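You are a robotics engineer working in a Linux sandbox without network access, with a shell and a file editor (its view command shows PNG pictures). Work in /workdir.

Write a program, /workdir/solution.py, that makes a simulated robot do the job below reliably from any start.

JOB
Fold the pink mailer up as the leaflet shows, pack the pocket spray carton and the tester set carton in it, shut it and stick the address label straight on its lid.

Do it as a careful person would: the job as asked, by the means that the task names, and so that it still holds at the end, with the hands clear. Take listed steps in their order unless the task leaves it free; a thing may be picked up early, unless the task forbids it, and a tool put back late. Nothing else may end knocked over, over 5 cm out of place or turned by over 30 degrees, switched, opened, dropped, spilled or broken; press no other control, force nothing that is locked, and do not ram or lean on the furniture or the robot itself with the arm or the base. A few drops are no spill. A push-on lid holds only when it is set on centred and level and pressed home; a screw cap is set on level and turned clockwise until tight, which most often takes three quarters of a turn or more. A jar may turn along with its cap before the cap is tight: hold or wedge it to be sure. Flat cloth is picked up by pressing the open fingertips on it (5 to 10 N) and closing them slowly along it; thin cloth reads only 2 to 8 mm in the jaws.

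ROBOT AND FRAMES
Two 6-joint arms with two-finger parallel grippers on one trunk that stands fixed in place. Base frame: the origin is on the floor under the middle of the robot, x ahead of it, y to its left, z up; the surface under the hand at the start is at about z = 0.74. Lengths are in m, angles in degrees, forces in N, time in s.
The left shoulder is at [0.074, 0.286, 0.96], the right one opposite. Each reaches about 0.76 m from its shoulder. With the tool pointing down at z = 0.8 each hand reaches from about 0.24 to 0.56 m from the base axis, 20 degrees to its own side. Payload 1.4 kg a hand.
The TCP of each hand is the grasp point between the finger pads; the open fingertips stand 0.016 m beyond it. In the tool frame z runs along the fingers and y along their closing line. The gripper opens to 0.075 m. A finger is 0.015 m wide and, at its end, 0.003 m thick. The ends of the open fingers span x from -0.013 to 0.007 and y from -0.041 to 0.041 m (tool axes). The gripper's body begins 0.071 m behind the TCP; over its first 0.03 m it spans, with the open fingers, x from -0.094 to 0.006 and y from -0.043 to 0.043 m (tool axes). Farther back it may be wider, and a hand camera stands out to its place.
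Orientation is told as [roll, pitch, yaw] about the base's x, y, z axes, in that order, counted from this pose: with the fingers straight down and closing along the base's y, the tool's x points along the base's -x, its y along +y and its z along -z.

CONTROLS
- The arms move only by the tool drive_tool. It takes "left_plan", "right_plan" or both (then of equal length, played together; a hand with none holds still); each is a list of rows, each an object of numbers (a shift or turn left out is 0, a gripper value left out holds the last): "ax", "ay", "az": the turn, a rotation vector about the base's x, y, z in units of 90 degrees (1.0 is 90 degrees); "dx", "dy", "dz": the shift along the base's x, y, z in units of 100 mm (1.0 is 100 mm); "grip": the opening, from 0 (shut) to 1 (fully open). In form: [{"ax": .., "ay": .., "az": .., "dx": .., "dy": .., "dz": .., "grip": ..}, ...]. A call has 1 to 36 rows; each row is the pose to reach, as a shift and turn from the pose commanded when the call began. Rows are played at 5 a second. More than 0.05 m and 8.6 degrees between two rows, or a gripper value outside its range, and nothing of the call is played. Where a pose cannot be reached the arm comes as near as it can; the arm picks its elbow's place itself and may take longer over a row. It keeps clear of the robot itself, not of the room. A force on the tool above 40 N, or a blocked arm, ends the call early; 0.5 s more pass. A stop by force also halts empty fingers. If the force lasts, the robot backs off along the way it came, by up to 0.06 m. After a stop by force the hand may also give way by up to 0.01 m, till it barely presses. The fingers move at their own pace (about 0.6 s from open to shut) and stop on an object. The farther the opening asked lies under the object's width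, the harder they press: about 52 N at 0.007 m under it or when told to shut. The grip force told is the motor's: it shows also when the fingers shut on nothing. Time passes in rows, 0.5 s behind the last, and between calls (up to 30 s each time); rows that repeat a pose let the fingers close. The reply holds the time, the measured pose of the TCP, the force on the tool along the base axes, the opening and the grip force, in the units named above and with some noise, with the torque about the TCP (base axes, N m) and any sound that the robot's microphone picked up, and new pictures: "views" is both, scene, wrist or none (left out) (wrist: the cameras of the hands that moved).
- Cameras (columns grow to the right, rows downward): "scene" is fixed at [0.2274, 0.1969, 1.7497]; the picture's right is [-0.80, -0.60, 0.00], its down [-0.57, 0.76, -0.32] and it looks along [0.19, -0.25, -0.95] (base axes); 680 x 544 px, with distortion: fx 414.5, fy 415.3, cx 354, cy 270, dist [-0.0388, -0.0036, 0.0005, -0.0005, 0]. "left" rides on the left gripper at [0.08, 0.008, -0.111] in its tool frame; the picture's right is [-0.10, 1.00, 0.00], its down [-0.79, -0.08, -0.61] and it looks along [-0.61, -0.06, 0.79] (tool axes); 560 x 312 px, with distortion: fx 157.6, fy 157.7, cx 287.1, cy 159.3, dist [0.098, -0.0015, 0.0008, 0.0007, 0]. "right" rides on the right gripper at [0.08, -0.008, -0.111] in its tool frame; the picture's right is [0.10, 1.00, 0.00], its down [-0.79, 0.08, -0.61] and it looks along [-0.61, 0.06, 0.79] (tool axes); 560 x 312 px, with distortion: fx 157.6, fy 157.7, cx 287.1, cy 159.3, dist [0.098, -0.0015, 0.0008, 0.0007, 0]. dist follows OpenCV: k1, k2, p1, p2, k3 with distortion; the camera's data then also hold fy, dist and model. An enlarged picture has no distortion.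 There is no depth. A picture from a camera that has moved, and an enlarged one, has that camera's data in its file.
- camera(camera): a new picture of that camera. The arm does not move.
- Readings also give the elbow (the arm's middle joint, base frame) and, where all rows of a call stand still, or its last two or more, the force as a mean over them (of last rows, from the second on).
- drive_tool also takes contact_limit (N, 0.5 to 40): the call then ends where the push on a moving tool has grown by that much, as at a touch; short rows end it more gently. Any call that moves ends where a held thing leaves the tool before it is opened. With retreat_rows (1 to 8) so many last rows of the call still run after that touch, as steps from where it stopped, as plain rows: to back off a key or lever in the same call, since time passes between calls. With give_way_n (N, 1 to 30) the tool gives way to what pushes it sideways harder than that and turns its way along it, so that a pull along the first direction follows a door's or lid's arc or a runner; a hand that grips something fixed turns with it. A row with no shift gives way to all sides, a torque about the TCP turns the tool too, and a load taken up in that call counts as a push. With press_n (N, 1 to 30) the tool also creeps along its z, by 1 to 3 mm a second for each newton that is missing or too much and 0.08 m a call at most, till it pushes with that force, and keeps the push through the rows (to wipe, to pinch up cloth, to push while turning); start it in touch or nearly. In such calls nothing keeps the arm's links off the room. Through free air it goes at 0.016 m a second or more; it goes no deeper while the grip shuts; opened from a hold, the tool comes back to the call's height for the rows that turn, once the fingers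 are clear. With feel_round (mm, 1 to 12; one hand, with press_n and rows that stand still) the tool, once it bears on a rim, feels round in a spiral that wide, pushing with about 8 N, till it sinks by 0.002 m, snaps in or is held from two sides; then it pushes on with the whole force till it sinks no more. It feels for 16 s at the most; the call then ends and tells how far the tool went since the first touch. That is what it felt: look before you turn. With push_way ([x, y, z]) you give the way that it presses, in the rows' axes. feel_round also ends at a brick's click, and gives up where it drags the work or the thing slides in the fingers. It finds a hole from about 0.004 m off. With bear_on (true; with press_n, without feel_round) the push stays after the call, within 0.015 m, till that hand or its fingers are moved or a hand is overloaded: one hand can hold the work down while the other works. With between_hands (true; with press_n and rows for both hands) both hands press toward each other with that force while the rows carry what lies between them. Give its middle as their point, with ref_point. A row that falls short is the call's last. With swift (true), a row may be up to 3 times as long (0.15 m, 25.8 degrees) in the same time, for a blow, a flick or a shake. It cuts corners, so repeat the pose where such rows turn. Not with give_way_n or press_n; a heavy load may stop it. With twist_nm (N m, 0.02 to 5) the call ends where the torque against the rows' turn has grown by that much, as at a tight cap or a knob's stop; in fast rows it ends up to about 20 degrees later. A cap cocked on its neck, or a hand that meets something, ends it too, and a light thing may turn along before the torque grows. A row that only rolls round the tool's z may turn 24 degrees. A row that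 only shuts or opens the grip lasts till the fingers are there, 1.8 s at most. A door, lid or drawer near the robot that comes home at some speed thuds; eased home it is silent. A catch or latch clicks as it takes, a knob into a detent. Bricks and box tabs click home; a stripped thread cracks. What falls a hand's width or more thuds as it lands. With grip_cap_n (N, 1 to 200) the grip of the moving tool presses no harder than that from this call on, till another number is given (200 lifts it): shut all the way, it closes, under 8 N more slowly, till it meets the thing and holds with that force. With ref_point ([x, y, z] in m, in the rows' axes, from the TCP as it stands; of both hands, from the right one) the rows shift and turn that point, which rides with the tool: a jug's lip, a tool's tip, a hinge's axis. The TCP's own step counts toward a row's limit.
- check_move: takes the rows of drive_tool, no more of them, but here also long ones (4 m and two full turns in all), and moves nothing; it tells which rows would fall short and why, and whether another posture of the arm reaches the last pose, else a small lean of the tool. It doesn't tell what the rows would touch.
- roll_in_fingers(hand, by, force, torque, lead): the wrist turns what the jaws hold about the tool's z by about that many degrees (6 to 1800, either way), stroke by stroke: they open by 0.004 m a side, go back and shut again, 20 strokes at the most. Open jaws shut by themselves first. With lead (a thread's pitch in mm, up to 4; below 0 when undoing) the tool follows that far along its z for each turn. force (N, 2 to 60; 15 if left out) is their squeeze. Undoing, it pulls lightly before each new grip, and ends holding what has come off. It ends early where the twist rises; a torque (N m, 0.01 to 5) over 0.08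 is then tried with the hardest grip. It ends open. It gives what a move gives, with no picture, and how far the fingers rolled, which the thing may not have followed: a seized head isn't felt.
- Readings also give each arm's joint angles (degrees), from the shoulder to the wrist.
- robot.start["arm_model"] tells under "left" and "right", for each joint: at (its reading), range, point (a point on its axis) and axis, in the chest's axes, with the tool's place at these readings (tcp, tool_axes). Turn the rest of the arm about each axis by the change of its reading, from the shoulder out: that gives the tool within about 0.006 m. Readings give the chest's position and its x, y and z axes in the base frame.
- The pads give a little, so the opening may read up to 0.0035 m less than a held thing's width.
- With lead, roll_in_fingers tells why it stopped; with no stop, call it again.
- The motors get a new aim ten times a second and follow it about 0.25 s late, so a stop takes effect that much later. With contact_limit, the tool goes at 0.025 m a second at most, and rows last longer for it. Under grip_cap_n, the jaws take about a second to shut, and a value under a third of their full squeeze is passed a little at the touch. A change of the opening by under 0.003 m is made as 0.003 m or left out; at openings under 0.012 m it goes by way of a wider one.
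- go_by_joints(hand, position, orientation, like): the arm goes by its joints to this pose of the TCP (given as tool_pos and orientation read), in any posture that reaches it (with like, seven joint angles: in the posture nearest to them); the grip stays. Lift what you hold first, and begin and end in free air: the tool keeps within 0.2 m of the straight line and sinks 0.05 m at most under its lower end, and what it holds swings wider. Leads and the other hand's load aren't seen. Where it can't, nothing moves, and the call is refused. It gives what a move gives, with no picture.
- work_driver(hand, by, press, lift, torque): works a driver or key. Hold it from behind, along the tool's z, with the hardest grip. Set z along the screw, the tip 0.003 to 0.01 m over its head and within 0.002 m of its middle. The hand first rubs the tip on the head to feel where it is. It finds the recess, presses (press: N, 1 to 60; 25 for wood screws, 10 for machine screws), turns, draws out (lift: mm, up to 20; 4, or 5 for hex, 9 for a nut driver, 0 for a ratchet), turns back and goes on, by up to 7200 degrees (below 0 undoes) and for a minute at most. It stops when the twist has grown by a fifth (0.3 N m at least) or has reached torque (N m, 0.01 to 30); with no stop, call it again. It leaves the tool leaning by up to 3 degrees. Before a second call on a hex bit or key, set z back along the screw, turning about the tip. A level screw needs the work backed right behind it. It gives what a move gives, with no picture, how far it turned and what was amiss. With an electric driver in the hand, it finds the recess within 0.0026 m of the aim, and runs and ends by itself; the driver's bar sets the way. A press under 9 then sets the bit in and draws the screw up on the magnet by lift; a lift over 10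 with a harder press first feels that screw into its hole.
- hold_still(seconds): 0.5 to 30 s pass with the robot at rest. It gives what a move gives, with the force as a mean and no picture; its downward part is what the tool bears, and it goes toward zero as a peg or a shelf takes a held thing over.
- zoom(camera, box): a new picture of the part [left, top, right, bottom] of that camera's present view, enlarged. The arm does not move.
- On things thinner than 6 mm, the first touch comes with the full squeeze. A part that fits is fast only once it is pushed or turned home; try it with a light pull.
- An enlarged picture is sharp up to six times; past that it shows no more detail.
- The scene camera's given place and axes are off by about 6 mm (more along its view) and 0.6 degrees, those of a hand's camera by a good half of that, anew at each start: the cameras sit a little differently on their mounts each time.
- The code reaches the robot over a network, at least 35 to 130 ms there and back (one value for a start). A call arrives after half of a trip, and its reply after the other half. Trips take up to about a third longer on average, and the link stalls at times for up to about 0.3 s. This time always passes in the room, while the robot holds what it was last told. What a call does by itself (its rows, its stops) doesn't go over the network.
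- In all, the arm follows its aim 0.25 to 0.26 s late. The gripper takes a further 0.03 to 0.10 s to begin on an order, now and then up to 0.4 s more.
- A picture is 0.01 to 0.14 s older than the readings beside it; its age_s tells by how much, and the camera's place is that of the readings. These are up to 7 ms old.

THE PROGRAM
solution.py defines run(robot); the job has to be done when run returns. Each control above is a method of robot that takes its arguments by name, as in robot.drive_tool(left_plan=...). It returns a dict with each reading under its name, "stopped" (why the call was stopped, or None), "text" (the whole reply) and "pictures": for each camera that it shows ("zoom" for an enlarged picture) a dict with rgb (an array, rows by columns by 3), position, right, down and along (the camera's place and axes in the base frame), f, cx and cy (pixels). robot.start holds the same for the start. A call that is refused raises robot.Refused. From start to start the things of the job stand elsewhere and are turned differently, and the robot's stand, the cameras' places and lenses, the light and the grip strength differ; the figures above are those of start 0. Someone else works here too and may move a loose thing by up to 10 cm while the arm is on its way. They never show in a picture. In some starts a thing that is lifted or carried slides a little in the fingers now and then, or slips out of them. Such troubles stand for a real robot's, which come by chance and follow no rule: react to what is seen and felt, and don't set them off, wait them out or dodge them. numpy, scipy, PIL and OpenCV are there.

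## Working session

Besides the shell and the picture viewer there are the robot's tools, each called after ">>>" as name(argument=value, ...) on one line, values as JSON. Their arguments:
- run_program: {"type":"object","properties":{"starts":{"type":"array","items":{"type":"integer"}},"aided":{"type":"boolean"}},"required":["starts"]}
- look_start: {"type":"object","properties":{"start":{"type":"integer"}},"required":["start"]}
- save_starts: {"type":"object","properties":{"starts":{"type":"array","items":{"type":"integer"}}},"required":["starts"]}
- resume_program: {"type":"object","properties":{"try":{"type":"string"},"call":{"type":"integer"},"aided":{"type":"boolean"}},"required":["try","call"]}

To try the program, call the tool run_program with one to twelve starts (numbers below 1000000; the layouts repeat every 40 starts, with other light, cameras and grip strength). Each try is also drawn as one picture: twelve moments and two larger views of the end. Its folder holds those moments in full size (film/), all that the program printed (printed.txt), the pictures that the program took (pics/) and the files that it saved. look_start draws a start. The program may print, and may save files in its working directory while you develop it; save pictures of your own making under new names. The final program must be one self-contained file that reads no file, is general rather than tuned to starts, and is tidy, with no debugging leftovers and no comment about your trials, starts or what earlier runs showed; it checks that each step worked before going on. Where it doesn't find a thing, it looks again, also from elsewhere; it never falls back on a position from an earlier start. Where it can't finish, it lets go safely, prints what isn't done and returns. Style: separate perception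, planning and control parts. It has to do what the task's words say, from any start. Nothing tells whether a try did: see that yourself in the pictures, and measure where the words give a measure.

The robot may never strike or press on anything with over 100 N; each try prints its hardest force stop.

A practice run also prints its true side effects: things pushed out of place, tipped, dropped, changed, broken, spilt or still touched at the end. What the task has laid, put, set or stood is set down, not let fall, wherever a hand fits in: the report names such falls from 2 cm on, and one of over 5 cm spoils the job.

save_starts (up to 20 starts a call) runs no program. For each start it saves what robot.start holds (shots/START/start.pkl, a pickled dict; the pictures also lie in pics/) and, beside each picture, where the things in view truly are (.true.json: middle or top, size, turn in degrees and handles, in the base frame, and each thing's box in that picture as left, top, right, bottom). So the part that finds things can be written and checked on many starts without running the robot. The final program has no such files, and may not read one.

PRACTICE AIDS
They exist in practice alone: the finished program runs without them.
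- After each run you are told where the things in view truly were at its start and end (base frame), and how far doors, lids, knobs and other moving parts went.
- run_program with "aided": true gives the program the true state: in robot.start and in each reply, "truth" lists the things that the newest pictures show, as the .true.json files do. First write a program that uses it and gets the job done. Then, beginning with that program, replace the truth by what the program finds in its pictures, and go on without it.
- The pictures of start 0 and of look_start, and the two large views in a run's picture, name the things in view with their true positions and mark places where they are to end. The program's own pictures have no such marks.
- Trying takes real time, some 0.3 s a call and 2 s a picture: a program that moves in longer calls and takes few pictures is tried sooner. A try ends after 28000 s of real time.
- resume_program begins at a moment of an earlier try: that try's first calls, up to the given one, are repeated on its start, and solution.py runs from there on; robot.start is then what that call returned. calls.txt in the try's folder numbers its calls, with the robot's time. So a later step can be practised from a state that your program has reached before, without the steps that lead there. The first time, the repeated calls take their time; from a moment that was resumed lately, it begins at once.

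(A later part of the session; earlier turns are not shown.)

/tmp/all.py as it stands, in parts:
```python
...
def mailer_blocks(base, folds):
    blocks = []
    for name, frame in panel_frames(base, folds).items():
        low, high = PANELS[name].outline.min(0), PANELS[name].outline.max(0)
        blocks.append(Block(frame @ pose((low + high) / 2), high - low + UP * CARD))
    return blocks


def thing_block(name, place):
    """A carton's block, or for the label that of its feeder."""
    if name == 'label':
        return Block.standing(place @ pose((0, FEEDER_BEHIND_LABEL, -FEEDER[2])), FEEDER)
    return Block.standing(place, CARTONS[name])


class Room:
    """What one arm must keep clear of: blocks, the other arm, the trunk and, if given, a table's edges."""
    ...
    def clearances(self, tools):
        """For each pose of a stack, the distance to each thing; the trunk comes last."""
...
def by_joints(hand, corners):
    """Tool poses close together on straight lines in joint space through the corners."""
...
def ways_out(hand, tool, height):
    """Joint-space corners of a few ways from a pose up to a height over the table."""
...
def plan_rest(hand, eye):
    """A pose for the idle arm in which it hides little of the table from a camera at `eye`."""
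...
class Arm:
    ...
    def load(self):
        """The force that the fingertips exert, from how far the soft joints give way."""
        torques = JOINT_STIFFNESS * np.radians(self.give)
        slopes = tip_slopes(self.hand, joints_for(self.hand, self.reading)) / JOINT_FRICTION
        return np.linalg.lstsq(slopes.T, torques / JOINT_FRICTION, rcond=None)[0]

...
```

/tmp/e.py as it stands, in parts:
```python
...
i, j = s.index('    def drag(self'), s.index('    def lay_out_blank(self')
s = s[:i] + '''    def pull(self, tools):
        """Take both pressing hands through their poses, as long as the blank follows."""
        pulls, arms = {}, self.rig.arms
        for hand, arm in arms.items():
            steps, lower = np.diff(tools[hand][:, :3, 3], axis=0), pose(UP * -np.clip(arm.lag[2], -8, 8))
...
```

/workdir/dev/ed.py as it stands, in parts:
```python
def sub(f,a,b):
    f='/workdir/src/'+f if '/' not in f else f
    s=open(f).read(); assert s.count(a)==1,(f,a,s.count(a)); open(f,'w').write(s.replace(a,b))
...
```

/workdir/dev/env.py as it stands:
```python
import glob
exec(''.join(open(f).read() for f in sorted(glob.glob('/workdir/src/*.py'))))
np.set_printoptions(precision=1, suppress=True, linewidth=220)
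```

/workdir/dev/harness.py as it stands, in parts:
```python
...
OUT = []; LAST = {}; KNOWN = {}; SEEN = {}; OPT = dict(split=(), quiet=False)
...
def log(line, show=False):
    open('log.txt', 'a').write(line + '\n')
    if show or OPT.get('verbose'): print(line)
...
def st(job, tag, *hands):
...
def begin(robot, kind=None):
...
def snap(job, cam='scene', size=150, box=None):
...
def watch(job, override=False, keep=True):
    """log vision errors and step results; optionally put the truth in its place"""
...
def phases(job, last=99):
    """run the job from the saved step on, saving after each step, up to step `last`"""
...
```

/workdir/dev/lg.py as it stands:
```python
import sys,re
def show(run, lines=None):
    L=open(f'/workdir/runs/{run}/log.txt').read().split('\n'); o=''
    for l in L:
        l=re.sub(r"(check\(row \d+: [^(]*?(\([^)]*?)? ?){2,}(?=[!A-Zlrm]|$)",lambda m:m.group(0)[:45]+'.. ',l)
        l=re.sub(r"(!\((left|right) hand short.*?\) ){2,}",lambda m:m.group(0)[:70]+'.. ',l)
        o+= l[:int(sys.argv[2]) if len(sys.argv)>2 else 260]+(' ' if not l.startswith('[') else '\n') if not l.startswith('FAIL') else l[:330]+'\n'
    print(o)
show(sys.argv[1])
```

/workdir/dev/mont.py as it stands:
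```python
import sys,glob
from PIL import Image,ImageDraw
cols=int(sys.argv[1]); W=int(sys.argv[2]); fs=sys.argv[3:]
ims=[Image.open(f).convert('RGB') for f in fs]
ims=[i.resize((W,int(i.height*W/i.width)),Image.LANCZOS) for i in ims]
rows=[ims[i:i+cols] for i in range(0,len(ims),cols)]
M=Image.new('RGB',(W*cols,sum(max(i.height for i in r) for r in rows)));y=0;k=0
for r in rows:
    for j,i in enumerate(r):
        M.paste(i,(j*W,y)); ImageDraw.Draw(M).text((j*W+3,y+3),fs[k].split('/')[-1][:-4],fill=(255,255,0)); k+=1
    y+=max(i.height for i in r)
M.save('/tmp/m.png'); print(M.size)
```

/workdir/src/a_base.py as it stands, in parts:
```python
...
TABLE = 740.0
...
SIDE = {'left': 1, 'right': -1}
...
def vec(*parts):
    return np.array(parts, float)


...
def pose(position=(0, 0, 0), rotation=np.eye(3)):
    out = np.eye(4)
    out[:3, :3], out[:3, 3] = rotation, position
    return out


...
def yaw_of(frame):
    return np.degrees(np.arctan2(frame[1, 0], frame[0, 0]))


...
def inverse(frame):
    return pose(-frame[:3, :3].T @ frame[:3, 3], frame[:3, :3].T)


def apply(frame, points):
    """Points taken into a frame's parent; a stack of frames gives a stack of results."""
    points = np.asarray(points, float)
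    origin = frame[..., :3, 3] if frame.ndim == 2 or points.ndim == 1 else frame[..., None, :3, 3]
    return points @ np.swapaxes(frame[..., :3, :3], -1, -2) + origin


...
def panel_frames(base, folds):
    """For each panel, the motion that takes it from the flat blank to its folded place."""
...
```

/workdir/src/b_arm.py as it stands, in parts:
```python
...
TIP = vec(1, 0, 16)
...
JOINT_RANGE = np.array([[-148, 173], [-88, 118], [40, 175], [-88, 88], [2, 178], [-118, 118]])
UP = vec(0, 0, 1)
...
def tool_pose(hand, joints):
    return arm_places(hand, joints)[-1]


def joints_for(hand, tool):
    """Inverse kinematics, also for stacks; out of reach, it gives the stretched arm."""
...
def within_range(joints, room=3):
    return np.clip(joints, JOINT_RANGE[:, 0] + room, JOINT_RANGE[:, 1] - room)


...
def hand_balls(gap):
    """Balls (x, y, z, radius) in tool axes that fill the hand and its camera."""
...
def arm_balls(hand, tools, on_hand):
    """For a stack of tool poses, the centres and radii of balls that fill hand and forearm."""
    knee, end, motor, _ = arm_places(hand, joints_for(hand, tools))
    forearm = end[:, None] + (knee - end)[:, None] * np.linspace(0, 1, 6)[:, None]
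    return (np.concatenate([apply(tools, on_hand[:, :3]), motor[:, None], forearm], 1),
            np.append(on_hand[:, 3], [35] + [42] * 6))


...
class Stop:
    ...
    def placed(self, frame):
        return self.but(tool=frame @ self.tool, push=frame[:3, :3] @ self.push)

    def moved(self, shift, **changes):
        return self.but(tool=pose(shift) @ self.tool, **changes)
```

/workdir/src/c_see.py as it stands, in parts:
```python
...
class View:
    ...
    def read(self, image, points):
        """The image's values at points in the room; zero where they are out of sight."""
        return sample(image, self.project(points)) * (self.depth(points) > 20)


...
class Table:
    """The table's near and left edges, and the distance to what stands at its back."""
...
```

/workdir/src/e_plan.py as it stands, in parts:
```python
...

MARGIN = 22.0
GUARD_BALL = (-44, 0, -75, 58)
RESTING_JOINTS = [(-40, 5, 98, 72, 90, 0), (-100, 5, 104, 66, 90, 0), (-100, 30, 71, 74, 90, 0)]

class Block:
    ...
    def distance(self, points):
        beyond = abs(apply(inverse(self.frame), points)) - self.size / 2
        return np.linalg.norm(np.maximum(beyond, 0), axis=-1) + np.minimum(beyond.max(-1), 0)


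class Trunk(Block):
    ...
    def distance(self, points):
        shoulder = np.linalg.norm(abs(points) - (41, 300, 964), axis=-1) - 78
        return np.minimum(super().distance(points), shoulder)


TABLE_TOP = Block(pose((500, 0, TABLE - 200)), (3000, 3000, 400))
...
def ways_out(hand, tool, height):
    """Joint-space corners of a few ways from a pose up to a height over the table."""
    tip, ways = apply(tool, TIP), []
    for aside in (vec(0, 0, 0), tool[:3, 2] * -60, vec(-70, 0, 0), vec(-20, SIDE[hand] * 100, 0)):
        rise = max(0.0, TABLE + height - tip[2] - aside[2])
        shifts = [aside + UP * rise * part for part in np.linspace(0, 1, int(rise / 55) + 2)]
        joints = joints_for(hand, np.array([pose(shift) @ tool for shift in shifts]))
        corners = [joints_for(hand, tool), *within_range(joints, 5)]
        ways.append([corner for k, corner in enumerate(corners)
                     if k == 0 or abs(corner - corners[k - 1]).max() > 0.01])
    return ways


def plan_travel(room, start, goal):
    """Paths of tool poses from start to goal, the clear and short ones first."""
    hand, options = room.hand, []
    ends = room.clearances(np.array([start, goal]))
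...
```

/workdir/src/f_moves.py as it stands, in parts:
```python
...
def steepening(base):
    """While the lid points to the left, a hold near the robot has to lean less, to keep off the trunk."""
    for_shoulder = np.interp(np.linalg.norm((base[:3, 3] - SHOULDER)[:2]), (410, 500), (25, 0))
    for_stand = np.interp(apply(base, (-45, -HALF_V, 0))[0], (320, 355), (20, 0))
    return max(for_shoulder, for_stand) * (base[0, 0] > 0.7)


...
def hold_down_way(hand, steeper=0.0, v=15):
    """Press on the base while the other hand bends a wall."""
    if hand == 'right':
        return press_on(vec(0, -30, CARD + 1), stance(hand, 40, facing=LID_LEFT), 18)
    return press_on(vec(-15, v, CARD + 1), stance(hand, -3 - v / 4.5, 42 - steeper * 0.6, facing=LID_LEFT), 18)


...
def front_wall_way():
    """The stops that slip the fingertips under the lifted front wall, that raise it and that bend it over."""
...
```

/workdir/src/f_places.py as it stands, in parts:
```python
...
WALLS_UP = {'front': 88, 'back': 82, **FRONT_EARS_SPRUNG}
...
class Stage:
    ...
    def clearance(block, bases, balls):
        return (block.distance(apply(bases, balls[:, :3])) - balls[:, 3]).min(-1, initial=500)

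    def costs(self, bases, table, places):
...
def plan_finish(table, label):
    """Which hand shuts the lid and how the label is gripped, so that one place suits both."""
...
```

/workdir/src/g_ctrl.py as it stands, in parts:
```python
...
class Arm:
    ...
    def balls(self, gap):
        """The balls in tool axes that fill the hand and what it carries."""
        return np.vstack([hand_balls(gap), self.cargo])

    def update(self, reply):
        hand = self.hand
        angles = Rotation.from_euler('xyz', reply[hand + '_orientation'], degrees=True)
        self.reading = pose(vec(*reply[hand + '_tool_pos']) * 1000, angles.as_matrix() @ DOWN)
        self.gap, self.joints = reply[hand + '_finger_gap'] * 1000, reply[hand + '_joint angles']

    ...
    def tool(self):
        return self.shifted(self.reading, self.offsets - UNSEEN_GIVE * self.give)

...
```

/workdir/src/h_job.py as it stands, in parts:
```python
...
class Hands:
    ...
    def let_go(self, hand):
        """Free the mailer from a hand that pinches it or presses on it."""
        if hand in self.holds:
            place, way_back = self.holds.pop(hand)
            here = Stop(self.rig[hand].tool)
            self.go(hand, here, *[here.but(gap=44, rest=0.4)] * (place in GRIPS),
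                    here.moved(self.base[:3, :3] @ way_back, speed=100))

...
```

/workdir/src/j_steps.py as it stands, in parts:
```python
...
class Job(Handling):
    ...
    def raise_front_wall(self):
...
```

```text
END t=1151 i+84 i-96 t+95 t-83 sp(-7,13,1)z11 te(-6,-1,1)z29 la(20,1,0)z59

start 220: the program ran to its end; ended at 1099 s after 556 calls; force stops 0; side effects: none; picture: runs/210_start220/film.png
truly, at the start (base frame, m): pink mailer middle [0.364, -0.098, 0.741], turned -79.0 degrees; pocket spray carton middle [0.269, 0.249, 0.749], turned -125.0 degrees; pink mailer inside top [0.368, -0.098, 0.742], turned -79.0 degrees; tester set carton middle [0.389, 0.21, 0.748], turned -13.0 degrees; address label middle [0.468, -0.338, 0.815], turned -81.0 degrees; pink mailer left inner wall middle [0.331, 0.078, 0.741], turned to -0.0 degrees (shut 90.0, open 0.0); pink mailer front wall middle [0.285, -0.113, 0.741], turned to 0.0 degrees (shut 90.0, open 0.0); pink mailer left wall top middle [0.337, 0.048, 0.741], turned to -0.0 degrees (shut 90.0, open 0.0); pink mailer right front ear middle [0.306, -0.218, 0.741], turned to -0.0 degrees (shut 90.0, open 0.0); pink mailer left outer wall middle [0.342, 0.016, 0.741], turned to -0.0 degrees (shut 90.0, open 0.0); pink mailer right outer wall middle [0.385, -0.213, 0.741], turned to -0.0 degrees (shut 90.0, open 0.0); pink mailer left front ear middle [0.267, -0.008, 0.741], turned to -0.0 degrees (shut 90.0, open 0.0); pink mailer left back ear middle [0.422, 0.021, 0.741], turned to 0.0 degrees (shut 90.0, open 0.0); pink mailer right wall top middle [0.391, -0.244, 0.741], turned to -0.0 degrees (shut 90.0, open 0.0); pink mailer back wall middle [0.443, -0.084, 0.741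], turned to -0.0 degrees (shut 90.0, open 0.0); pink mailer right back ear middle [0.461, -0.189, 0.741], turned to 0.0 degrees (shut 90.0, open 0.0)
truly, at the end (base frame, m): pink mailer middle [0.401, 0.007, 0.741], turned -92.0 degrees; address label middle [0.407, -0.014, 0.799], turned -93.0 degrees; label feeder middle [0.51, -0.331, 0.777], turned -81.0 degrees; pink mailer right wall top middle [0.398, -0.077, 0.799], turned to 95.2 degrees (shut 90.0, open 0.0)
truly, parts that move: pink mailer left inner wall turns from 90 (shut) to 0 (open) degrees: -0 at the start, -0 to 109.9 on the way, 95.9 at the end; pink mailer front wall turns from 90 (shut) to 0 (open) degrees: 0 at the start, 0 to 146.4 on the way, 89.4 at the end; pink mailer left wall top turns from 90 (shut) to 0 (open) degrees: -0 at the start, -0 to 99.5 on the way, 83.3 at the end; pink mailer right front ear turns from 90 (shut) to 0 (open) degrees: -0 at the start, -24.3 to 146 on the way, 89.4 at the end; pink mailer left outer wall turns from 90 (shut) to 0 (open) degrees: -0 at the start, -0 to 89.9 on the way, 89.6 at the end; pink mailer right outer wall turns from 90 (shut) to 0 (open) degrees: -0 at the start, -0 to 90.4 on the way, 89.6 at the end; pink mailer left front ear turns from 90 (shut) to 0 (open) degrees: -0 at the start, -24.3 to 137.8 on the way, 89.4 at the end; pink mailer left back ear turns from 90 (shut) to 0 (open) degrees: 0 at the start, -3.7 to 141.5 on the way, 89.5 at the end
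END t=1098 i+84 i-96 t+95 t-83 sp(-8,17,-177)z11 te(-8,15,3)z29 la(21,7,-1)z59

start 223: the program ran to its end; ended at 1044 s after 524 calls; force stops 0; side effects: none; picture: runs/210_start223/film.png
truly, at the start (base frame, m): pink mailer middle [0.5, -0.052, 0.741], turned 18.0 degrees; pocket spray carton middle [0.458, 0.268, 0.749], turned 168.0 degrees; pink mailer inside top [0.499, -0.048, 0.742], turned 18.0 degrees; tester set carton middle [0.602, 0.285, 0.748], turned -173.0 degrees; address label middle [0.43, -0.359, 0.815], turned -106.0 degrees; pink mailer left inner wall middle [0.329, -0.107, 0.741], turned to -0.0 degrees (shut 90.0, open 0.0); pink mailer left wall top middle [0.359, -0.097, 0.741], turned to -0.0 degrees (shut 90.0, open 0.0); pink mailer left outer wall middle [0.389, -0.087, 0.741], turned to -0.0 degrees (shut 90.0, open 0.0); pink mailer left back ear middle [0.375, -0.009, 0.741], turned to 0.0 degrees (shut 90.0, open 0.0); pink mailer left front ear middle [0.423, -0.159, 0.741], turned to -0.0 degrees (shut 90.0, open 0.0); pink mailer left lid wing middle [0.357, 0.071, 0.741], turned to 0.0 degrees (shut 90.0, open 0.0); pink mailer front wall middle [0.525, -0.128, 0.741], turned to 0.0 degrees (shut 90.0, open 0.0); pink mailer back wall middle [0.475, 0.025, 0.741], turned to -0.0 degrees (shut 90.0, open 0.0); pink mailer lid middle [0.451, 0.1, 0.741], turned to -0.0 degrees (shut 90.0, open 0.0); label feeder middle [0.471, -0.371, 0.777], turned -106.0 degrees; pink mailer tuck flap middle [0.428, 0.172, 0.741], turned to -0.0 degrees (shut 90.0, open 0.0)
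truly, at the end (base frame, m): pink mailer middle [0.403, 0.0, 0.741], turned -92.0 degrees; address label middle [0.405, -0.019, 0.799], turned -90.0 degrees; label feeder middle [0.471, -0.371, 0.777], turned -106.0 degrees
truly, parts that move: pink mailer left inner wall turns from 90 (shut) to 0 (open) degrees: -0 at the start, -0.1 to 111 on the way, 95 at the end; pink mailer left wall top turns from 90 (shut) to 0 (open) degrees: -0 at the start, -0.1 to 99.7 on the way, 84.3 at the end; pink mailer left outer wall turns from 90 (shut) to 0 (open) degrees: -0 at the start, -0 to 90.3 on the way, 89.6 at the end; pink mailer left back ear turns from 90 (shut) to 0 (open) degrees: 0 at the start, -2.9 to 137.4 on the way, 89.5 at the end; pink mailer left front ear turns from 90 (shut) to 0 (open) degrees: -0 at the start, -28 to 138.7 on the way, 89.4 at the end; pink mailer left lid wing turns from 90 (shut) to 0 (open) degrees: 0 at the start, 0 to 169.9 on the way, 100.9 at the end; pink mailer front wall turns from 90 (shut) to 0 (open) degrees: 0 at the start, 0 to 148.5 on the way, 89.4 at the end; pink mailer back wall turns from 90 (shut) to 0 (open) degrees: -0 at the start, -0.1 to 137.2 on the way, 91 at the end
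END t=1044 i+84 i-95 t+95 t-84 sp(-5,13,178)z11 te(-8,6,-178)z29 la(19,3,2)z59
```

```bash
cd /workdir; d=runs/210_start232; ls -la $d | head -40 | cut -c24-; cat $d/printed.txt | tail -5; tail -5 $d/calls.txt; tail -6 $d/log.txt | cut -c1-300; ls -la --time-style=full-iso $d/pics | tail -3; free -m
```

```text
ent    4096 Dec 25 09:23 .
ent   12288 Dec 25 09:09 ..
ent    8250 Jan  1  1970 calls.txt
ent    4096 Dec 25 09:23 film
ent 1181630 Jan  1  1970 film.png
ent    1067 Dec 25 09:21 log.txt
ent   12288 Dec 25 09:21 pics
ent       0 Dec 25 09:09 printed.txt
ent  256097 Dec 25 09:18 s10.pkl
ent  256220 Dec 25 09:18 s11.pkl
ent  256213 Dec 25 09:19 s12.pkl
ent  256213 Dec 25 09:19 s13.pkl
ent  256236 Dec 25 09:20 s14.pkl
ent  256235 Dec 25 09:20 s15.pkl
ent  255970 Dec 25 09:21 s16.pkl
ent  255815 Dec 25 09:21 s17.pkl
ent  256052 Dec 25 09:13 s3.pkl
ent  255948 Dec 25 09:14 s4.pkl
ent  255982 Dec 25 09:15 s5.pkl
ent  255942 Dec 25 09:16 s6.pkl
ent  256169 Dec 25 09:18 s7.pkl
ent  256169 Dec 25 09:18 s8.pkl
ent  256155 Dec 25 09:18 s9.pkl
ent  141352 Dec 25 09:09 solution.py
ent  700402 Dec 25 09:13 view0112.pkl
ent  700401 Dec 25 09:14 view0120.pkl
ent  700461 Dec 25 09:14 view0140.pkl
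ent  700449 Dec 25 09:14 view0147.pkl
ent  700450 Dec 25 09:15 view0156.pkl
ent  700592 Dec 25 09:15 view0181.pkl
ent  700597 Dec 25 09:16 view0189.pkl
ent  700615 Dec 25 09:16 view0200.pkl
ent  700651 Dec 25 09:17 view0208.pkl
ent  700614 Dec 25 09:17 view0215.pkl
ent  700615 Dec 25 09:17 view0224.pkl
ent  700675 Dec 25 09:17 view0232.pkl
ent  700686 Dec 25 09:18 view0236.pkl
ent  700633 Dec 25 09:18 view0241.pkl
ent  700666 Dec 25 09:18 view0258.pkl
381 749.1 s drive_tool
382 750.7 s drive_tool
383 751.1 s check_move
384 755.0 s drive_tool
385 755.2 s camera
lock_side_wall l B=89
[s15 328]
pack spray l<-4,-4,1> sp<-2,6,-0> MOVED l<-6,-3,1> sp<-1,-1,1> L=6
[s16 362]
pack tester l<-6,-3,1> te<7,-7,0> te<-0,1,1> 
[s17 385]
-rw-r--r-- 1 agent agent 187950 1970-01-01 00:00:00.000000000 +0000 410_left.png
-rw-r--r-- 1 agent agent    275 1970-01-01 00:00:00.000000000 +0000 416_left.json
-rw-r--r-- 1 agent agent 182230 1970-01-01 00:00:00.000000000 +0000 416_left.png
               total        used        free      shared  buff/cache   available
Mem:            3984         355        3433          13         426        3629
Swap:              0           0           0
```

```bash
cd /workdir; python dev/lg.py 210_start228 400 | head -14; sed -n '/def raise_back_wall/,/def fold_ear(/p' src/j_steps.py
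```

```text
calibrate  lay_out_blank(437,-145,1) la<2,-4,0> sp<2,2,0> te<3,-0,1> la<2,-4,0> !!STOP@37(stopped in row 10 (left hand): the arm was blocked (hand on something ) !!STOP@52(stopped in row 7 (left hand): the arm was blocked; the commanded pose )  calibrate  [s3 139]
raise_back_wall r<-3,1,0> l<-1,-1,0> m<-0,0,-0 B80/80> B=80 L=3 [s4 171]
FAIL raise_front_wall: the mailer is not where it was l<3,-2,-0> r<-3,2,0> B=72 F=88 fe+=-14 fe-=-14
FAIL raise_front_wall: the mailer is not where it was CLEAR@210(the mailer is not where it was) LOST CLEAR@227(the mailer is not where it was) L=4
FAIL raise_front_wall: the mailer is not where it was CLEAR@237(the mailer is not where it was) LOST CLEAR@254(the mailer is not where it was) 
GAVE UP in step 5: the mailer is not where it was END t=524 B72 be+0 be--0 fe+-14 fe--14 i+-0 i--0 L4 o+0 o-0 t+0 t--0 T1 sp(-80,268,157)z9 te(137,224,168)z8 la(-45,-381,-71)z75 {'name': 'address label', 'centre': [0.372, -0.464, 0.815], 'size': [0.06, 0.08, 0.0], 'yaw': -72.0, 'tilt': 0, 'foot_top_z': [0.815, 0.816]}  
    def raise_back_wall(self):
        flat = self.folds.get('back', 0) < 10
        self.hold('right', 'base')
        if flat and self.strayed():
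            self.lay_out_blank()
            self.hold('right', 'base')
        self.look('left')
        with self.folding(['scene', 'right'], ['back'], WALLS_UP['back'], range(0, 101, 4)):
            if flat:
                loosen, pinch, swing = prise_way()
                self.work('left', loosen)
                self.play('left', [stop.moved(UP * (SKIMMING - self.rig['left'].lag[2])) for stop in pinch])
                self.require_card('left')
                self.folds['lid'] = PRISED_LID
                self.play('left', swing + back_wall_way())
            else:
                self.work('left', back_wall_way())
        require(self.folds['back'] > 70, 'the back wall does not stand')

    def get_under_front_wall(self, under):
        """The left hand tilts the mailer by its lid for the right one, and then holds it down."""
        self.hold('left', 'lid')
        tilt, standing = tilt_way(self.folds, steepening(self.base)), self.folds
        self.folds = {**standing, 'back': 88}
        self.look('right')
        self.travel('right', under[0].placed(self.base))
        self.play('left', tilt)
        self.play('right', under[1:])
        self.play('left', tilt[-2:0:-1])
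        self.let_go('left')
        self.work('left', hold_down_way('left', self.steepening_to_press()))
        self.folds = {**standing, 'back': standing['back'] - 6}
        self.holds['left'] = 'base', UP * 14

    def raise_front_wall(self):
        under, rise, bend = front_wall_way()
        with self.folding(['scene', 'right'], ['front'], WALLS_UP['front'], range(0, 101, 4)):
            if self.folds.get('front', 0) < 25:
                self.get_under_front_wall(under)
            else:
                self.hold('left', 'base')
                self.work('right', under)
            self.play('right', rise)
            self.play('left', step_back_way(self.steepening_to_press()))
            self.holds['left'] = 'base', vec(0, -18, 22)
            self.play('right', bend)
            self.folds.update(FRONT_EARS_SPRUNG)
        require(self.folds['front'] > 72, 'the front wall does not stand')

    def fold_ear(self, hand, wall, least):
```

```bash
cd /workdir; sed -n 171,212p runs/210_start228/calls.txt | awk '{printf "%s:%s:%s ", $1,$2,substr($4,1,3)}'; echo; cd runs/210_start228/pics; L=$(ls | grep png | awk -F_ '$1>=185 && $1<=235' | tr '\n' ' '); echo $L; python /workdir/dev/mont.py 4 330 $L; cd /workdir; sed -n '/^def front_wall_way/,/^def ear_way/p' src/f_moves.py; sed -n '/^def hold_down_way/,/^def /p' src/f_moves.py;  sed -n '/def folding/,/def look_at(/p' src/i_eyes.py | head -40
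```

```text
171:321.2:cam 172:321.5:che 173:324.1:dri 174:324.9:che 175:332.2:dri 176:332.3:cam 177:332.6:cam 178:332.8:che 179:335.2:dri 180:335.3:cam 181:338.7:dri 182:339.7:dri 183:339.9:che 184:342.5:dri 185:342.6:cam 186:342.9:cam 187:343.4:che 188:346.6:dri 189:349.8:dri 190:352.0:dri 191:354.4:dri 192:357.3:dri 193:358.2:che 194:361.3:dri 195:364.1:dri 196:368.5:dri 197:374.6:dri 198:382.5:dri 199:390.4:dri 200:397.8:dri 201:400.0:dri 202:401.1:che 203:408.4:dri 204:408.8:che 205:411.8:dri 206:411.9:cam 207:412.0:zoo 208:412.3:che 209:414.8:dri 210:414.8:cam 211:420.0:zoo 212:420.9:dri 
192_scene.png 193_zoom.png 196_right.png 197_scene.png 202_left.png 203_scene.png 206_left.png 211_right.png 212_scene.png 235_scene.png
(1320, 792)
def front_wall_way():
    """The stops that slip the fingertips under the lifted front wall, that raise it and that bend it over."""
    hinge = Hinge('front', 22)

    def tip(radius, angle, inward=50, moment=150, **more):
        return hinge.press(radius, angle, stance('right', inward, facing=LID_LEFT), moment,
                           **{'speed': 40, **more})

    under = [tip(radius, 0, 40, 0, behind=-height) for radius, height in ((92, 24), (72, 3), (44, 3))]
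    rise = [tip(44, 15, 42, 60), tip(45, 30, 46, 100), *(tip(45, angle) for angle in range(45, 106, 15)),
            tip(45, 80, 50, 50), tip(45, 55, 50, 0)]
    return under, rise, [tip(45, 75, 50, 70), *(tip(45, angle) for angle in range(90, 136, 15)),
                         tip(46, 154, 44, 300, rest=3), tip(47, 130, 45, 80), tip(48, 154, 42, 470, rest=12),
                         tip(46, 135, 45, 100), tip(45, 120, 50, 50), tip(45, 100, 50, 0), tip(45, 70, 50, 0),
                         tip(90, 55, 50, 0, speed=100)]


def ear_way(hand, wall):
def hold_down_way(hand, steeper=0.0, v=15):
    """Press on the base while the other hand bends a wall."""
    if hand == 'right':
        return press_on(vec(0, -30, CARD + 1), stance(hand, 40, facing=LID_LEFT), 18)
    return press_on(vec(-15, v, CARD + 1), stance(hand, -3 - v / 4.5, 42 - steeper * 0.6, facing=LID_LEFT), 18)


def step_back_way(steeper):
    def folding(self, cameras, creases, aim, angles, height=20):
        """Whether the moves inside go well or not, the creases that they bend are measured afterwards."""
        try:
            yield
        except Failure:
            self.stand_clear()
        self.folds = {**self.folds, **dict.fromkeys(creases, aim)}
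        self.measure(cameras, creases, angles, height)

    def look_at(self, name):
```

View /tmp/m.png

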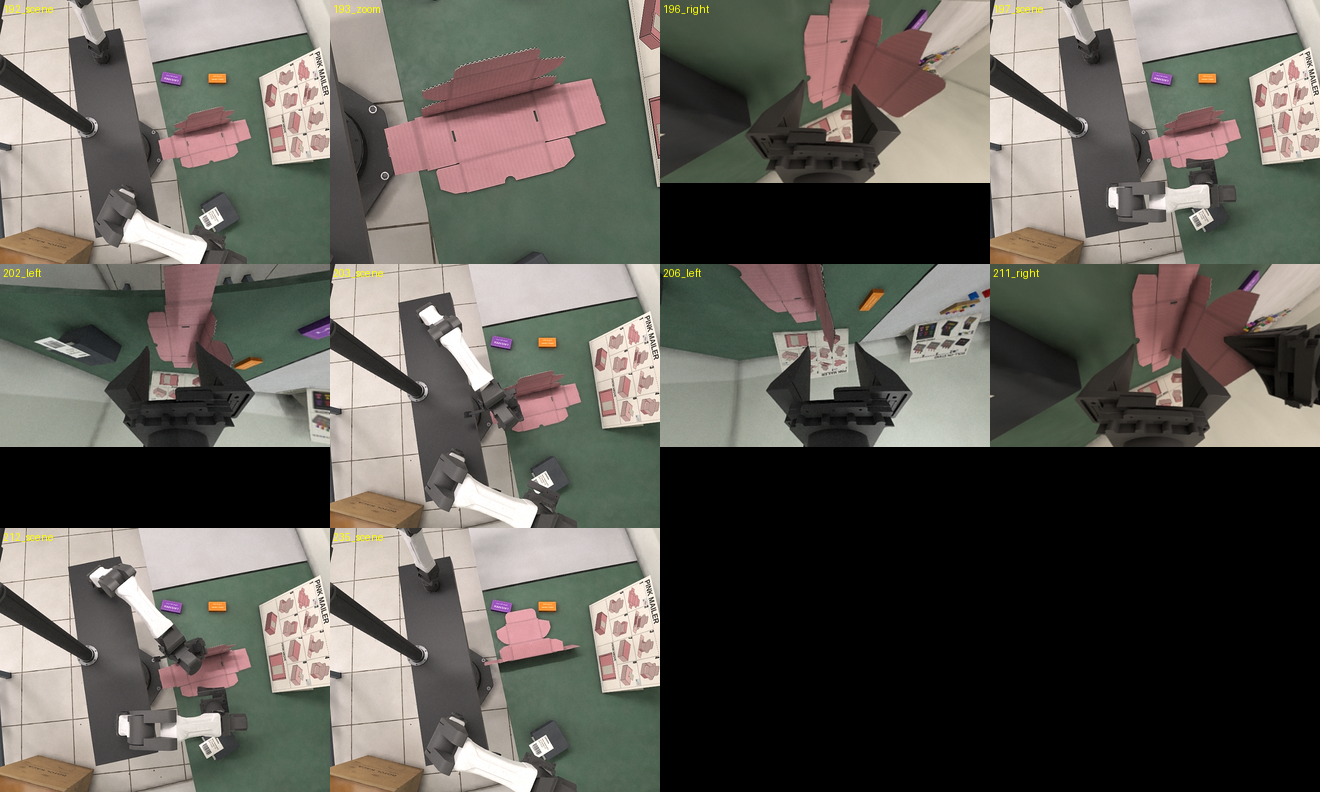

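```bash
cd /workdir; sed -n '/^def step_back_way/,/^def /p' src/f_moves.py; sed -n '/def measure(/,/def folding/p' src/i_eyes.py; sed -n '/def steepening_to_press/,/def slide/p' src/j_steps.py; cat > /tmp/t2.py <<'E'
exec(open('/workdir/dev/env.py').read())
import pickle, time, resource, tracemalloc
d = pickle.load(open('/workdir/runs/210_start232/s17.pkl', 'rb'))
table = Table.__new__(Table); table.__dict__.update(d['table']); label = d['job']['places']['label']
print(resource.getrusage(0).ru_maxrss / 1024)
t = time.process_time(); hand, g = plan_finish(table, label); print(time.process_time() - t, hand, vars(g)['slope'])
print(resource.getrusage(0).ru_maxrss / 1024)
E
python /tmp/t2.py
cat > dev/x4.py <<'E'
def run(robot):
    job = begin(robot); watch(job); OPT['verbose'] = True
    park = job.park
    def parking(*hands):
        if 'left' in hands and job.folds.get('front', 0) > 50:
            st(job, 'before', 'left'); snap(job); job.let_go('left'); st(job, 'let go', 'left'); snap(job)
            go = job.go
            def stepwise(hand, *stops, **k):
                room = job.room(hand)
                for i, s in enumerate(stops):
                    go(hand, s, **k)
                    if i < 7: st(job, f'{i} c{room.clearances(s.tool[None])[0, 3:-2].min():.0f}', hand); snap(job)
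            job.go = stepwise; park('left'); raise SystemExit
        park(*hands)
    job.park = parking
    try: job.raise_front_wall()
    except SystemExit: pass
E
python dev/mk.py dev/x4.py 210_start228/s4
```

```text
def step_back_way(steeper):
    """The left hand's fingers move towards the back wall, to give the front wall room."""
    above, down, _ = hold_down_way('left', steeper)
    return [down, above.but(speed=40), *hold_down_way('left', steeper, 36)]


def tilt_way(folds, steeper):
    def measure(self, cameras, creases, angles, height):
        views = [self.mailer_view(camera, height) for camera in cameras]
        fit = fit_fold(views, self.base, self.folds, self.loose_folds(), creases, angles)
        require(agreement(views, MAILER, *fit) > 0.5, 'the mailer is not where it was')
        self.base, self.folds = fit

    @contextmanager
    def folding(self, cameras, creases, aim, angles, height=20):
    def steepening_to_press(self):
        """The left hand's command lies far beyond it while it presses on the base, and must clear the trunk too."""
        trunk, choices = Room('left', hand_balls(0), []), steepening(self.base) + np.arange(0, 26, 5)
        commands = [self.rig['left'].command_for(hold_down_way('left', steeper)[-1].placed(self.base))
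                    for steeper in choices]
        return choices[np.minimum(trunk.clearances(np.array(commands))[:, -1], 6).argmax()]

    def hold(self, hand, place, path=None):
        """Press on the mailer's base, or pinch it at one of the GRIPS and slide it along `path` or to its berth."""
        def way():
            if place in GRIPS:
                return pinch_way(hand, place, self.folds, steepening(self.base))
            return hold_down_way(hand, self.steepening_to_press())

        if self.holds.get(hand, [None])[0] != place:
            self.park(OTHER[hand])
            stops = self.approach_mailer(hand, way)
            self.holds[hand] = place, (way()[0].tool - way()[1].tool)[:3, 3]
            self.go(hand, *stops)
        if place in GRIPS:
            self.require_card(hand)
            if path is not None or self.strayed():
                self.slide(hand, [self.berth] if path is None else path)
            self.go(hand, Stop(push=STEADYING))

    def slide(self, hand, path):
91.078125
7.458649362 left 60
418.80078125
resume at call 171
```

>>> resume_program(try="210_start228", call=171, aided=true)

```text
start 228: the program ran to its end; ended at 429 s after 88 calls; force stops 0; side effects: none; picture: runs/211_start228/film.png
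truly, at the start (base frame, m): pink mailer middle [0.465, -0.128, 0.741], turned -104.0 degrees; pocket spray carton middle [0.349, 0.185, 0.749], turned 156.0 degrees; pink mailer inside top [0.469, -0.129, 0.742], turned -104.0 degrees; tester set carton middle [0.565, 0.138, 0.748], turned 167.0 degrees; address label middle [0.372, -0.464, 0.815], turned -72.0 degrees; pink mailer right front ear middle [0.362, -0.212, 0.741], turned to -0.0 degrees (shut 90.0, open 0.0); pink mailer right wall top middle [0.428, -0.272, 0.741], turned to -0.0 degrees (shut 90.0, open 0.0); pink mailer right inner wall middle [0.42, -0.303, 0.741], turned to -0.0 degrees (shut 90.0, open 0.0); pink mailer right outer wall middle [0.436, -0.241, 0.741], turned to -0.0 degrees (shut 90.0, open 0.0); pink mailer front wall middle [0.387, -0.108, 0.741], turned to 0.0 degrees (shut 90.0, open 0.0); pink mailer left front ear middle [0.415, -0.006, 0.741], turned to -0.0 degrees (shut 90.0, open 0.0); label feeder middle [0.413, -0.451, 0.777], turned -72.0 degrees; pink mailer right back ear middle [0.515, -0.251, 0.741], turned to 0.0 degrees (shut 90.0, open 0.0); pink mailer left outer wall middle [0.494, -0.015, 0.741], turned to -0.0 degrees (shut 90.0, open 0.0); pink mailer left wall top middle [0.502, 0.016, 0.741], turned to -0.0 degrees (shut 90.0, open 0.0); pink mailer left inner wall middle [0.51, 0.046, 0.741], turned to -0.0 degrees (shut 90.0, open 0.0)
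truly, at the end (base frame, m): pink mailer middle [0.424, -0.077, 0.789], turned -6.0 degrees; pocket spray carton middle [0.349, 0.185, 0.749], turned 156.0 degrees; pink mailer inside top [0.425, -0.074, 0.786], turned -6.0 degrees; tester set carton middle [0.565, 0.138, 0.748], turned 167.0 degrees; address label middle [0.372, -0.464, 0.815], turned -72.0 degrees; pink mailer right outer wall middle [0.54, -0.088, 0.789], turned to 0.6 degrees (shut 90.0, open 0.0); pink mailer right front ear middle [0.53, -0.082, 0.853], turned to -13.5 degrees (shut 90.0, open 0.0); pink mailer front wall middle [0.425, -0.068, 0.848], turned to 88.2 degrees (shut 90.0, open 0.0); pink mailer right wall top middle [0.572, -0.091, 0.789], turned to 0.4 degrees (shut 90.0, open 0.0); label feeder middle [0.413, -0.451, 0.777], turned -72.0 degrees; pink mailer right inner wall middle [0.604, -0.094, 0.789], turned to -0.0 degrees (shut 90.0, open 0.0); pink mailer right back ear middle [0.535, -0.042, 0.742], turned to 0.3 degrees (shut 90.0, open 0.0); pink mailer back wall middle [0.429, -0.029, 0.742], turned to 71.0 degrees (shut 90.0, open 0.0); pink mailer left front ear middle [0.32, -0.061, 0.853], turned to -13.5 degrees (shut 90.0, open 0.0); pink mailer left outer wall middle [0.309, -0.065, 0.789], turned to 0.4 degrees (shut 90.0, open 0.0); pink mailer left wall top middle [0.277, -0.061, 0.789], turned to -0.0 degrees (shut 90.0, open 0.0)
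truly, parts that move: pink mailer right front ear turns from 90 (shut) to 0 (open) degrees: -0 at the start, -27.7 to 0.1 on the way, -13.5 at the end; pink mailer right wall top turns from 90 (shut) to 0 (open) degrees: -0 at the start, -0 to 0.5 on the way, 0.4 at the end; pink mailer right inner wall turns from 90 (shut) to 0 (open) degrees: -0 at the start, -0 to -0 on the way, -0 at the end; pink mailer right outer wall turns from 90 (shut) to 0 (open) degrees: -0 at the start, -0.1 to 1.2 on the way, 0.6 at the end; pink mailer front wall turns from 90 (shut) to 0 (open) degrees: 0 at the start, 0 to 148.4 on the way, 88.2 at the end; pink mailer left front ear turns from 90 (shut) to 0 (open) degrees: -0 at the start, -27.7 to 1 on the way, -13.5 at the end; pink mailer right back ear turns from 90 (shut) to 0 (open) degrees: 0 at the start, -5.5 to 0.3 on the way, 0.3 at the end; pink mailer left outer wall turns from 90 (shut) to 0 (open) degrees: -0 at the start, -0 to 0.4 on the way, 0.4 at the end
before: l[-14 32 13] lag[-1 4 -10] F[1 1 -16] g0 box[-13 1 0]y2 B=77 F=89 fe+=-14 fe-=-14
let go: l[-11 13 39] lag[-3 1 -4] F[-1 0 0] g0 box[-13 1 0]y2 
0 c9: l[-35 9 49] lag[1 0 7] F[0 0 1] g0 box[-13 1 0]y2 
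1 c18: l[-55 7 73] lag[0 -1 5] F[0 -1 1] g0 box[-13 1 0]y2 
2 c16: l[-59 18 77] lag[0 -2 4] F[0 -1 1] g0 box[-13 1 0]y2 
3 c8: l[-63 27 80] lag[-1 -1 5] F[0 -1 1] g0 box[-13 1 0]y2 
4 c-15: l[-33 66 93] lag[0 -1 4] F[0 0 1] g0 box[-13 2 0]y1 B=76
5 c-0: l[-5 106 105] lag[-1 0 4] F[-1 0 1] g0 box[-12 21 2]y-7t2 B=71
6 c-13: l[17 151 118] lag[-2 -1 3] F[0 -1 1] g0 box[-11 29 14]y-8t16
```

```bash
cd /workdir; cat > /tmp/t3.py <<'E'
exec(open('/workdir/dev/env.py').read())
import pickle, time
d = pickle.load(open('/workdir/runs/210_start228/s4.pkl', 'rb')); j = d['job']
table = Table.__new__(Table); table.__dict__.update(d['table']); base = j['base']; print(base[:2, 3], yaw_of(base), j['folds'], steepening(base))
folds = {**j['folds'], **WALLS_UP, 'back': 74}
for steeper in (steepening(base),):
    start = hold_down_way('left', steeper, 36)[1].moved((0, -18, 22 + 10)).placed(base).tool
    goal = plan_rest('left', d['scene_place'])
    print('joints', joints_for('left', start), joints_for('left', goal))
    right = front_wall_way()[2][-1].placed(base).tool
    blocks = [TABLE_TOP, *[thing_block(n, p) for n, p in j['places'].items()], table] + mailer_blocks(base, folds)
    names = ['table', *j['places'], 'back'] + list(panel_frames(base, folds)) + ['other', 'trunk']
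    room = Room('left', hand_balls(0), blocks, arm_balls('right', right[None], np.vstack([GUARD_BALL, hand_balls(0)])))
    ends = room.clearances(np.array([start, goal])); print({n: round(e) for n, e in zip(names, ends[0]) if e < 25})
    for height in (0, 60, 110, 180, 260):
        for k, out in enumerate(ways_out('left', start, height)):
            path = by_joints('left', out + ways_out('left', goal, height)[0][::-1])
            c = room.clearances(path).min(0)
            print(height, k, apply(inverse(base), apply(tool_pose('left', out[-1]), TIP)).round(), out[-1].round(), {n: round(e) for n, e in zip(names, c) if e < 0})
E
python /tmp/t3.py; grep -n "def within_range" -A8 src/b_arm.py; grep -n "RANGE" src/b_arm.py | head -3
```

```text
[ 436.4 -147.1] -0.06863763191245548 {'lid': 4, 'back': 80} 0.0
joints [59.3 68.9 45.7 48.6 49.6 48.8] [-40.   5.  98.  72.  90.   0.]
{}
0 0 [-15.  18.  35.] [59. 69. 46. 49. 50. 49.] {'lid': -16, 'tuck': -32, 'wing-': -13}
0 1 [-55.   9.  78.] [64. 63. 46. 57. 49. 54.] {'lid': -8, 'tuck': -17, 'wing-': -6}
0 2 [-85.  18.  35.] [66. 61. 62. 47. 48. 58.] {'lid': -15, 'tuck': -26, 'wing-': -9}
0 3 [-35. 118.  35.] [55. 45. 93. 22. 51. 43.] {'back': -6, 'lid': -24, 'tuck': -22, 'wing-': -24}
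60 0 [-20.  26.  50.] [59. 67. 45. 53. 50. 49.] {'lid': -14, 'tuck': -25, 'wing-': -18}
60 1 [-55.   9.  78.] [64. 63. 46. 57. 49. 54.] {'lid': -8, 'tuck': -17, 'wing-': -6}
60 2 [-85.  18.  60.] [66. 58. 60. 51. 48. 58.] {'lid': -15, 'tuck': -22, 'wing-': -2}
60 3 [-35. 118.  60.] [55. 42. 92. 26. 51. 43.] {'back': -6, 'lid': -24, 'tuck': -22, 'wing-': -24}
110 0 [-42.  63.  53.] [59. 67. 45. 64. 50. 49.] {'back': -2, 'lid': -14, 'tuck': -22, 'wing-': -8}
110 1 [-64.  27.  88.] [64. 63. 45. 64. 49. 54.] {'lid': -12, 'tuck': -16}
110 2 [-85.  18. 110.] [66. 56. 53. 60. 48. 58.] {'lid': -11, 'tuck': -15}
110 3 [-35. 118. 110.] [55. 37. 87. 35. 51. 43.] {'back': -6, 'lid': -24, 'tuck': -22, 'wing-': -24}
180 0 [-80. 127.  53.] [59. 69. 45. 81. 50. 49.] {'back': -6, 'lid': -15, 'tuck': -24, 'wing-': -17}
180 1 [-105.  109.   59.] [64. 68. 45. 83. 49. 54.] {'lid': -14, 'tuck': -27, 'wing-': -16}
180 2 [-101.   54.  132.] [66. 58. 45. 78. 48. 58.] {'lid': -5, 'tuck': -13, 'wing-': -3}
180 3 [-35. 118. 180.] [55. 33. 77. 49. 51. 43.] {'back': -6, 'lid': -24, 'tuck': -22, 'wing-': -24}
260 0 [-75. 118. 111.] [59. 61. 45. 83. 50. 49.] {'back': -3, 'lid': -15, 'tuck': -16, 'wing-': -16}
260 1 [-97.  93. 114.] [64. 61. 45. 83. 49. 54.] {'tuck': -15, 'wing-': -14}
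260 2 [-111.   78.  120.] [66. 60. 45. 83. 48. 58.] {'lid': -1, 'tuck': -11, 'wing-': -8}
260 3 [-35. 118. 260.] [55. 34. 57. 68. 51. 43.] {'back': -6, 'lid': -24, 'tuck': -22, 'wing-': -24}
87:def within_range(joints, room=3):
88-    return np.clip(joints, JOINT_RANGE[:, 0] + room, JOINT_RANGE[:, 1] - room)
89-
90-
91-def nearest_in_range(hand, joints):
92-    """Joint angles within their range that keep the fingertips in place and turn the tool least."""
93-    goal, found = tool_pose(hand, joints), within_range(joints)
94-    for _ in range(6 * (found != joints).any()):
95-        errors = np.array([np.append(apply(tool, TIP) - apply(goal, TIP), turn_of(tool[:3, :3] @ goal[:3, :3].T) / 5)
10:JOINT_RANGE = np.array([[-148, 173], [-88, 118], [40, 175], [-88, 88], [2, 178], [-118, 118]])
60:    return np.minimum(joints - JOINT_RANGE[:, 0], JOINT_RANGE[:, 1] - joints).min(-1)
88:    return np.clip(joints, JOINT_RANGE[:, 0] + room, JOINT_RANGE[:, 1] - room)
```

```bash
cd /workdir; python - <<'E'
exec(open('/workdir/dev/ed.py').read())
sub('f_places.py','''        return (block.distance(apply(bases, balls[:, :3])) - balls[:, 3]).min(-1, initial=500)
''','''        return np.concatenate([(block.distance(apply(some, balls[:, :3])) - balls[:, 3]).min(-1, initial=500)
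                               for some in np.array_split(bases, len(bases) // 40 + 1)])
''')
sub('e_plan.py','''    """Joint-space corners of a few ways from a pose up to a height over the table."""
    tip, ways = apply(tool, TIP), []
    for aside in (vec(0, 0, 0), tool[:3, 2] * -60, vec(-70, 0, 0), vec(-20, SIDE[hand] * 100, 0)):
        rise = max(0.0, TABLE + height - tip[2] - aside[2])
        shifts = [aside + UP * rise * part for part in np.linspace(0, 1, int(rise / 55) + 2)]
        joints = joints_for(hand, np.array([pose(shift) @ tool for shift in shifts]))
        corners = [joints_for(hand, tool), *within_range(joints, 5)]
''','''    """Joint-space corners of a few ways from a pose up to a height over the table.

    An arm that is too far stretched to rise straight up swings up from its shoulder."""
    tip, ways = apply(tool, TIP), []
    for aside in (vec(0, 0, 0), tool[:3, 2] * -60, vec(-70, 0, 0), vec(-20, SIDE[hand] * 100, 0)):
        rise = max(0.0, TABLE + height - tip[2] - aside[2])
        shifts = [aside + UP * rise * part for part in np.linspace(0, 1, int(rise / 55) + 2)]
        joints = joints_for(hand, np.array([pose(shift) @ tool for shift in shifts]))
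        corners = [joints_for(hand, tool)]
        for shift, corner in zip(shifts, within_range(joints, 5)):
            if corner[2] <= JOINT_RANGE[2, 0] + 5:
                below = tip[2] + shift[2] - apply(tool_pose(hand, corners[-1]), TIP)[2]
                corner = corners[-1] - (0, np.degrees(below / STRETCHED_REACH), 0, 0, 0, 0)
            corners.append(corner)
''')
sub('e_plan.py','MARGIN = 22.0\n','MARGIN = 22.0\nSTRETCHED_REACH = 560.0\n')
E
python /tmp/t3.py | tail -12; python /tmp/t2.py; grep -n "def phases" -A42 dev/harness.py dev/lib0.py dev/hv.py 2>/dev/null | cut -c1-220 | head -60
```

```text
110 0 [ -5.   1. 109.] [59. 61. 46. 49. 50. 49.] {'lid': -4, 'tuck': -13}
110 1 [-52.   3. 108.] [64. 60. 46. 57. 49. 54.] {'lid': 0, 'tuck': -14}
110 2 [-85.  18. 110.] [66. 56. 53. 60. 48. 58.] {'lid': -11, 'tuck': -15}
110 3 [-35. 118. 110.] [55. 37. 87. 35. 51. 43.] {'back': -6, 'lid': -24, 'tuck': -22, 'wing-': -24}
180 0 [  0.  -8. 180.] [59. 54. 46. 49. 50. 49.] {'tuck': -1}
180 1 [-47.  -6. 177.] [64. 53. 46. 57. 49. 54.] {'tuck': -4}
180 2 [-83.  13. 174.] [66. 50. 49. 64. 48. 58.] {}
180 3 [-35. 118. 180.] [55. 33. 77. 49. 51. 43.] {'back': -6, 'lid': -24, 'tuck': -22, 'wing-': -24}
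260 0 [  0.  -8. 260.] [59. 46. 46. 49. 50. 49.] {}
260 1 [-47.  -6. 258.] [64. 44. 46. 57. 49. 54.] {}
260 2 [-82.  11. 254.] [66. 40. 51. 63. 48. 58.] {}
260 3 [-35. 118. 260.] [55. 34. 57. 68. 51. 43.] {'back': -6, 'lid': -24, 'tuck': -22, 'wing-': -24}
91.09375
3.67643223 left 60
120.59765625
dev/harness.py:181:def phases(job, last=99):
dev/harness.py-182-    """run the job from the saved step on, saving after each step, up to step `last`"""
dev/harness.py-183-    count = [0, 0]; job.done = getattr(job, 'done', 0); insist = job.insist
dev/harness.py-184-    def counted(step, *a, **k):
dev/harness.py-185-        if count[1]: return insist(step, *a, **k)
dev/harness.py-186-        count[0] += 1
dev/harness.py-187-        if count[0] <= job.done: return
dev/harness.py-188-        if count[0] > last: raise SystemExit
dev/harness.py-189-        if count[0] == job.done + 1 and count[0] > 16 and STATE and STATE['job']['done'] == job.done: job.folds = dict(keep)
dev/harness.py-190-        count[1] = 1
dev/harness.py-191-        try: insist(step, *a, **k)
dev/harness.py-192-        finally: count[1] = 0; job.done = count[0]
dev/harness.py-193-        if count[0] >= 3 and OPT.get('save', True): save(job, f's{count[0]}')
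dev/harness.py-194-    job.insist = counted; keep = dict(job.folds)
dev/harness.py-195-    if job.done: job.find_things = lambda: None
dev/harness.py-196-    try:
dev/harness.py-197-        for p in PHASES: getattr(job, p)()
dev/harness.py-198-    except Failure as e: log(f'GAVE UP in step {count[0]}: {e}', True)
dev/harness.py-199-    except SystemExit: return
dev/harness.py-200-    job.stand_clear(); verdict(job)
dev/harness.py-201-
dev/harness.py-202-def _load(self):
dev/harness.py-203-    FR = vec(0.3, 0.5, 0.35, 0.25, 0.15, 0.08)
dev/harness.py-204-    torques = JOINT_STIFFNESS * np.radians(self.give)
dev/harness.py-205-    slopes = tip_slopes(self.hand, joints_for(self.hand, self.reading)) / FR
dev/harness.py-206-    return np.linalg.lstsq(slopes.T, torques / FR, rcond=None)[0]
dev/harness.py-207-Arm.load = property(_load)
```

```bash
cd /workdir; cat >> dev/harness.py <<'E'
_pt = plan_travel
def plan_travel(room, start, goal):
    paths = _pt(room, start, goal); ends = room.clearances(np.array([start, goal])).min(0); c = room.clearances(paths[0]).min(0)
    lack = np.minimum(ends, 8) - c; k = lack.argmax()
    if lack[k] > 6: OUT.append(f'LACK{room.hand[0]}{k}/{len(c)}:{c[k]:.0f}({ends[k]:.0f})')
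    return paths
E
cat > dev/x1.py <<'E'
def run(robot):
    job = begin(robot); watch(job); phases(job); snap(job, size=110)
    import resource; log(f'RSS {resource.getrusage(0).ru_maxrss // 1024}')
E
python dev/lg.py 210_start204 600 | tail -7; grep -c . runs/210_start204/log.txt; grep -o "STOP@[0-9]*([^)]*)[^)]*)" runs/210_start204/log.txt; cat runs/210_start204/checks.txt 2>/dev/null | tail -2 | cut -c1-300; python -c "
import pickle; print(pickle.load(open('/workdir/runs/210_start204/s22.pkl','rb'))['grip'])"; cd runs/210_start204/pics; L=$(ls | grep png | tail -22 | head -16| tr '\n' ' '); python /workdir/dev/mont.py 4 330 $L
```

```text
shut_lid l l<-2,-3,-0> m<-3,-3,0 L90/92 w-90/102> B=91 i+=84 L=92 t+=95 T=88 [s22 503]
FAIL take_label: a hand was stopped on its way r<1,-7,0 w-90/102> la<-1,-10,0> MOVED la<-1,-10,0> !(right hand short: row 4 (row 4: BOdy; s) 
take_label CLEAR@527(a hand was stopped on its way) r<1,-7,0 w-90/102> la<-1,-10,1> !(right hand short: row 3 (row 3: BOdy; s)  [s23 549]
lay_label MOVED r<2,-8,0 w-90/102>  [s24 565]
FAIL press_label: the label does not lie straight on the lid la<2,-3,1> on(15,3,-6) la<3,-2,1> on(15,3,-6) 
press_label CLEAR@577(the label does not lie straight on the lid) la<2,-3,1> on(15,3,-6) la<3,-2,1> on(15,3,-6)  [s25 594]
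END t=1156 i+84 i-96 t+95 t-83 sp(-2,10,180)z11 te(-6,6,1)z29 la(15,3,-7)z59 {'name': 'address label', 'centre': [0.364, -0.031, 0.799], 'size': [0.06, 0.08, 0.0], 'yaw': -87.0, 'tilt': 3, 'foot_top_z': [0.797, 0.801]}  
52
STOP@39(stopped in row 3 (right hand): the force on the tool passed its limit )
(60, -53, 1)
(1320, 1056)
```

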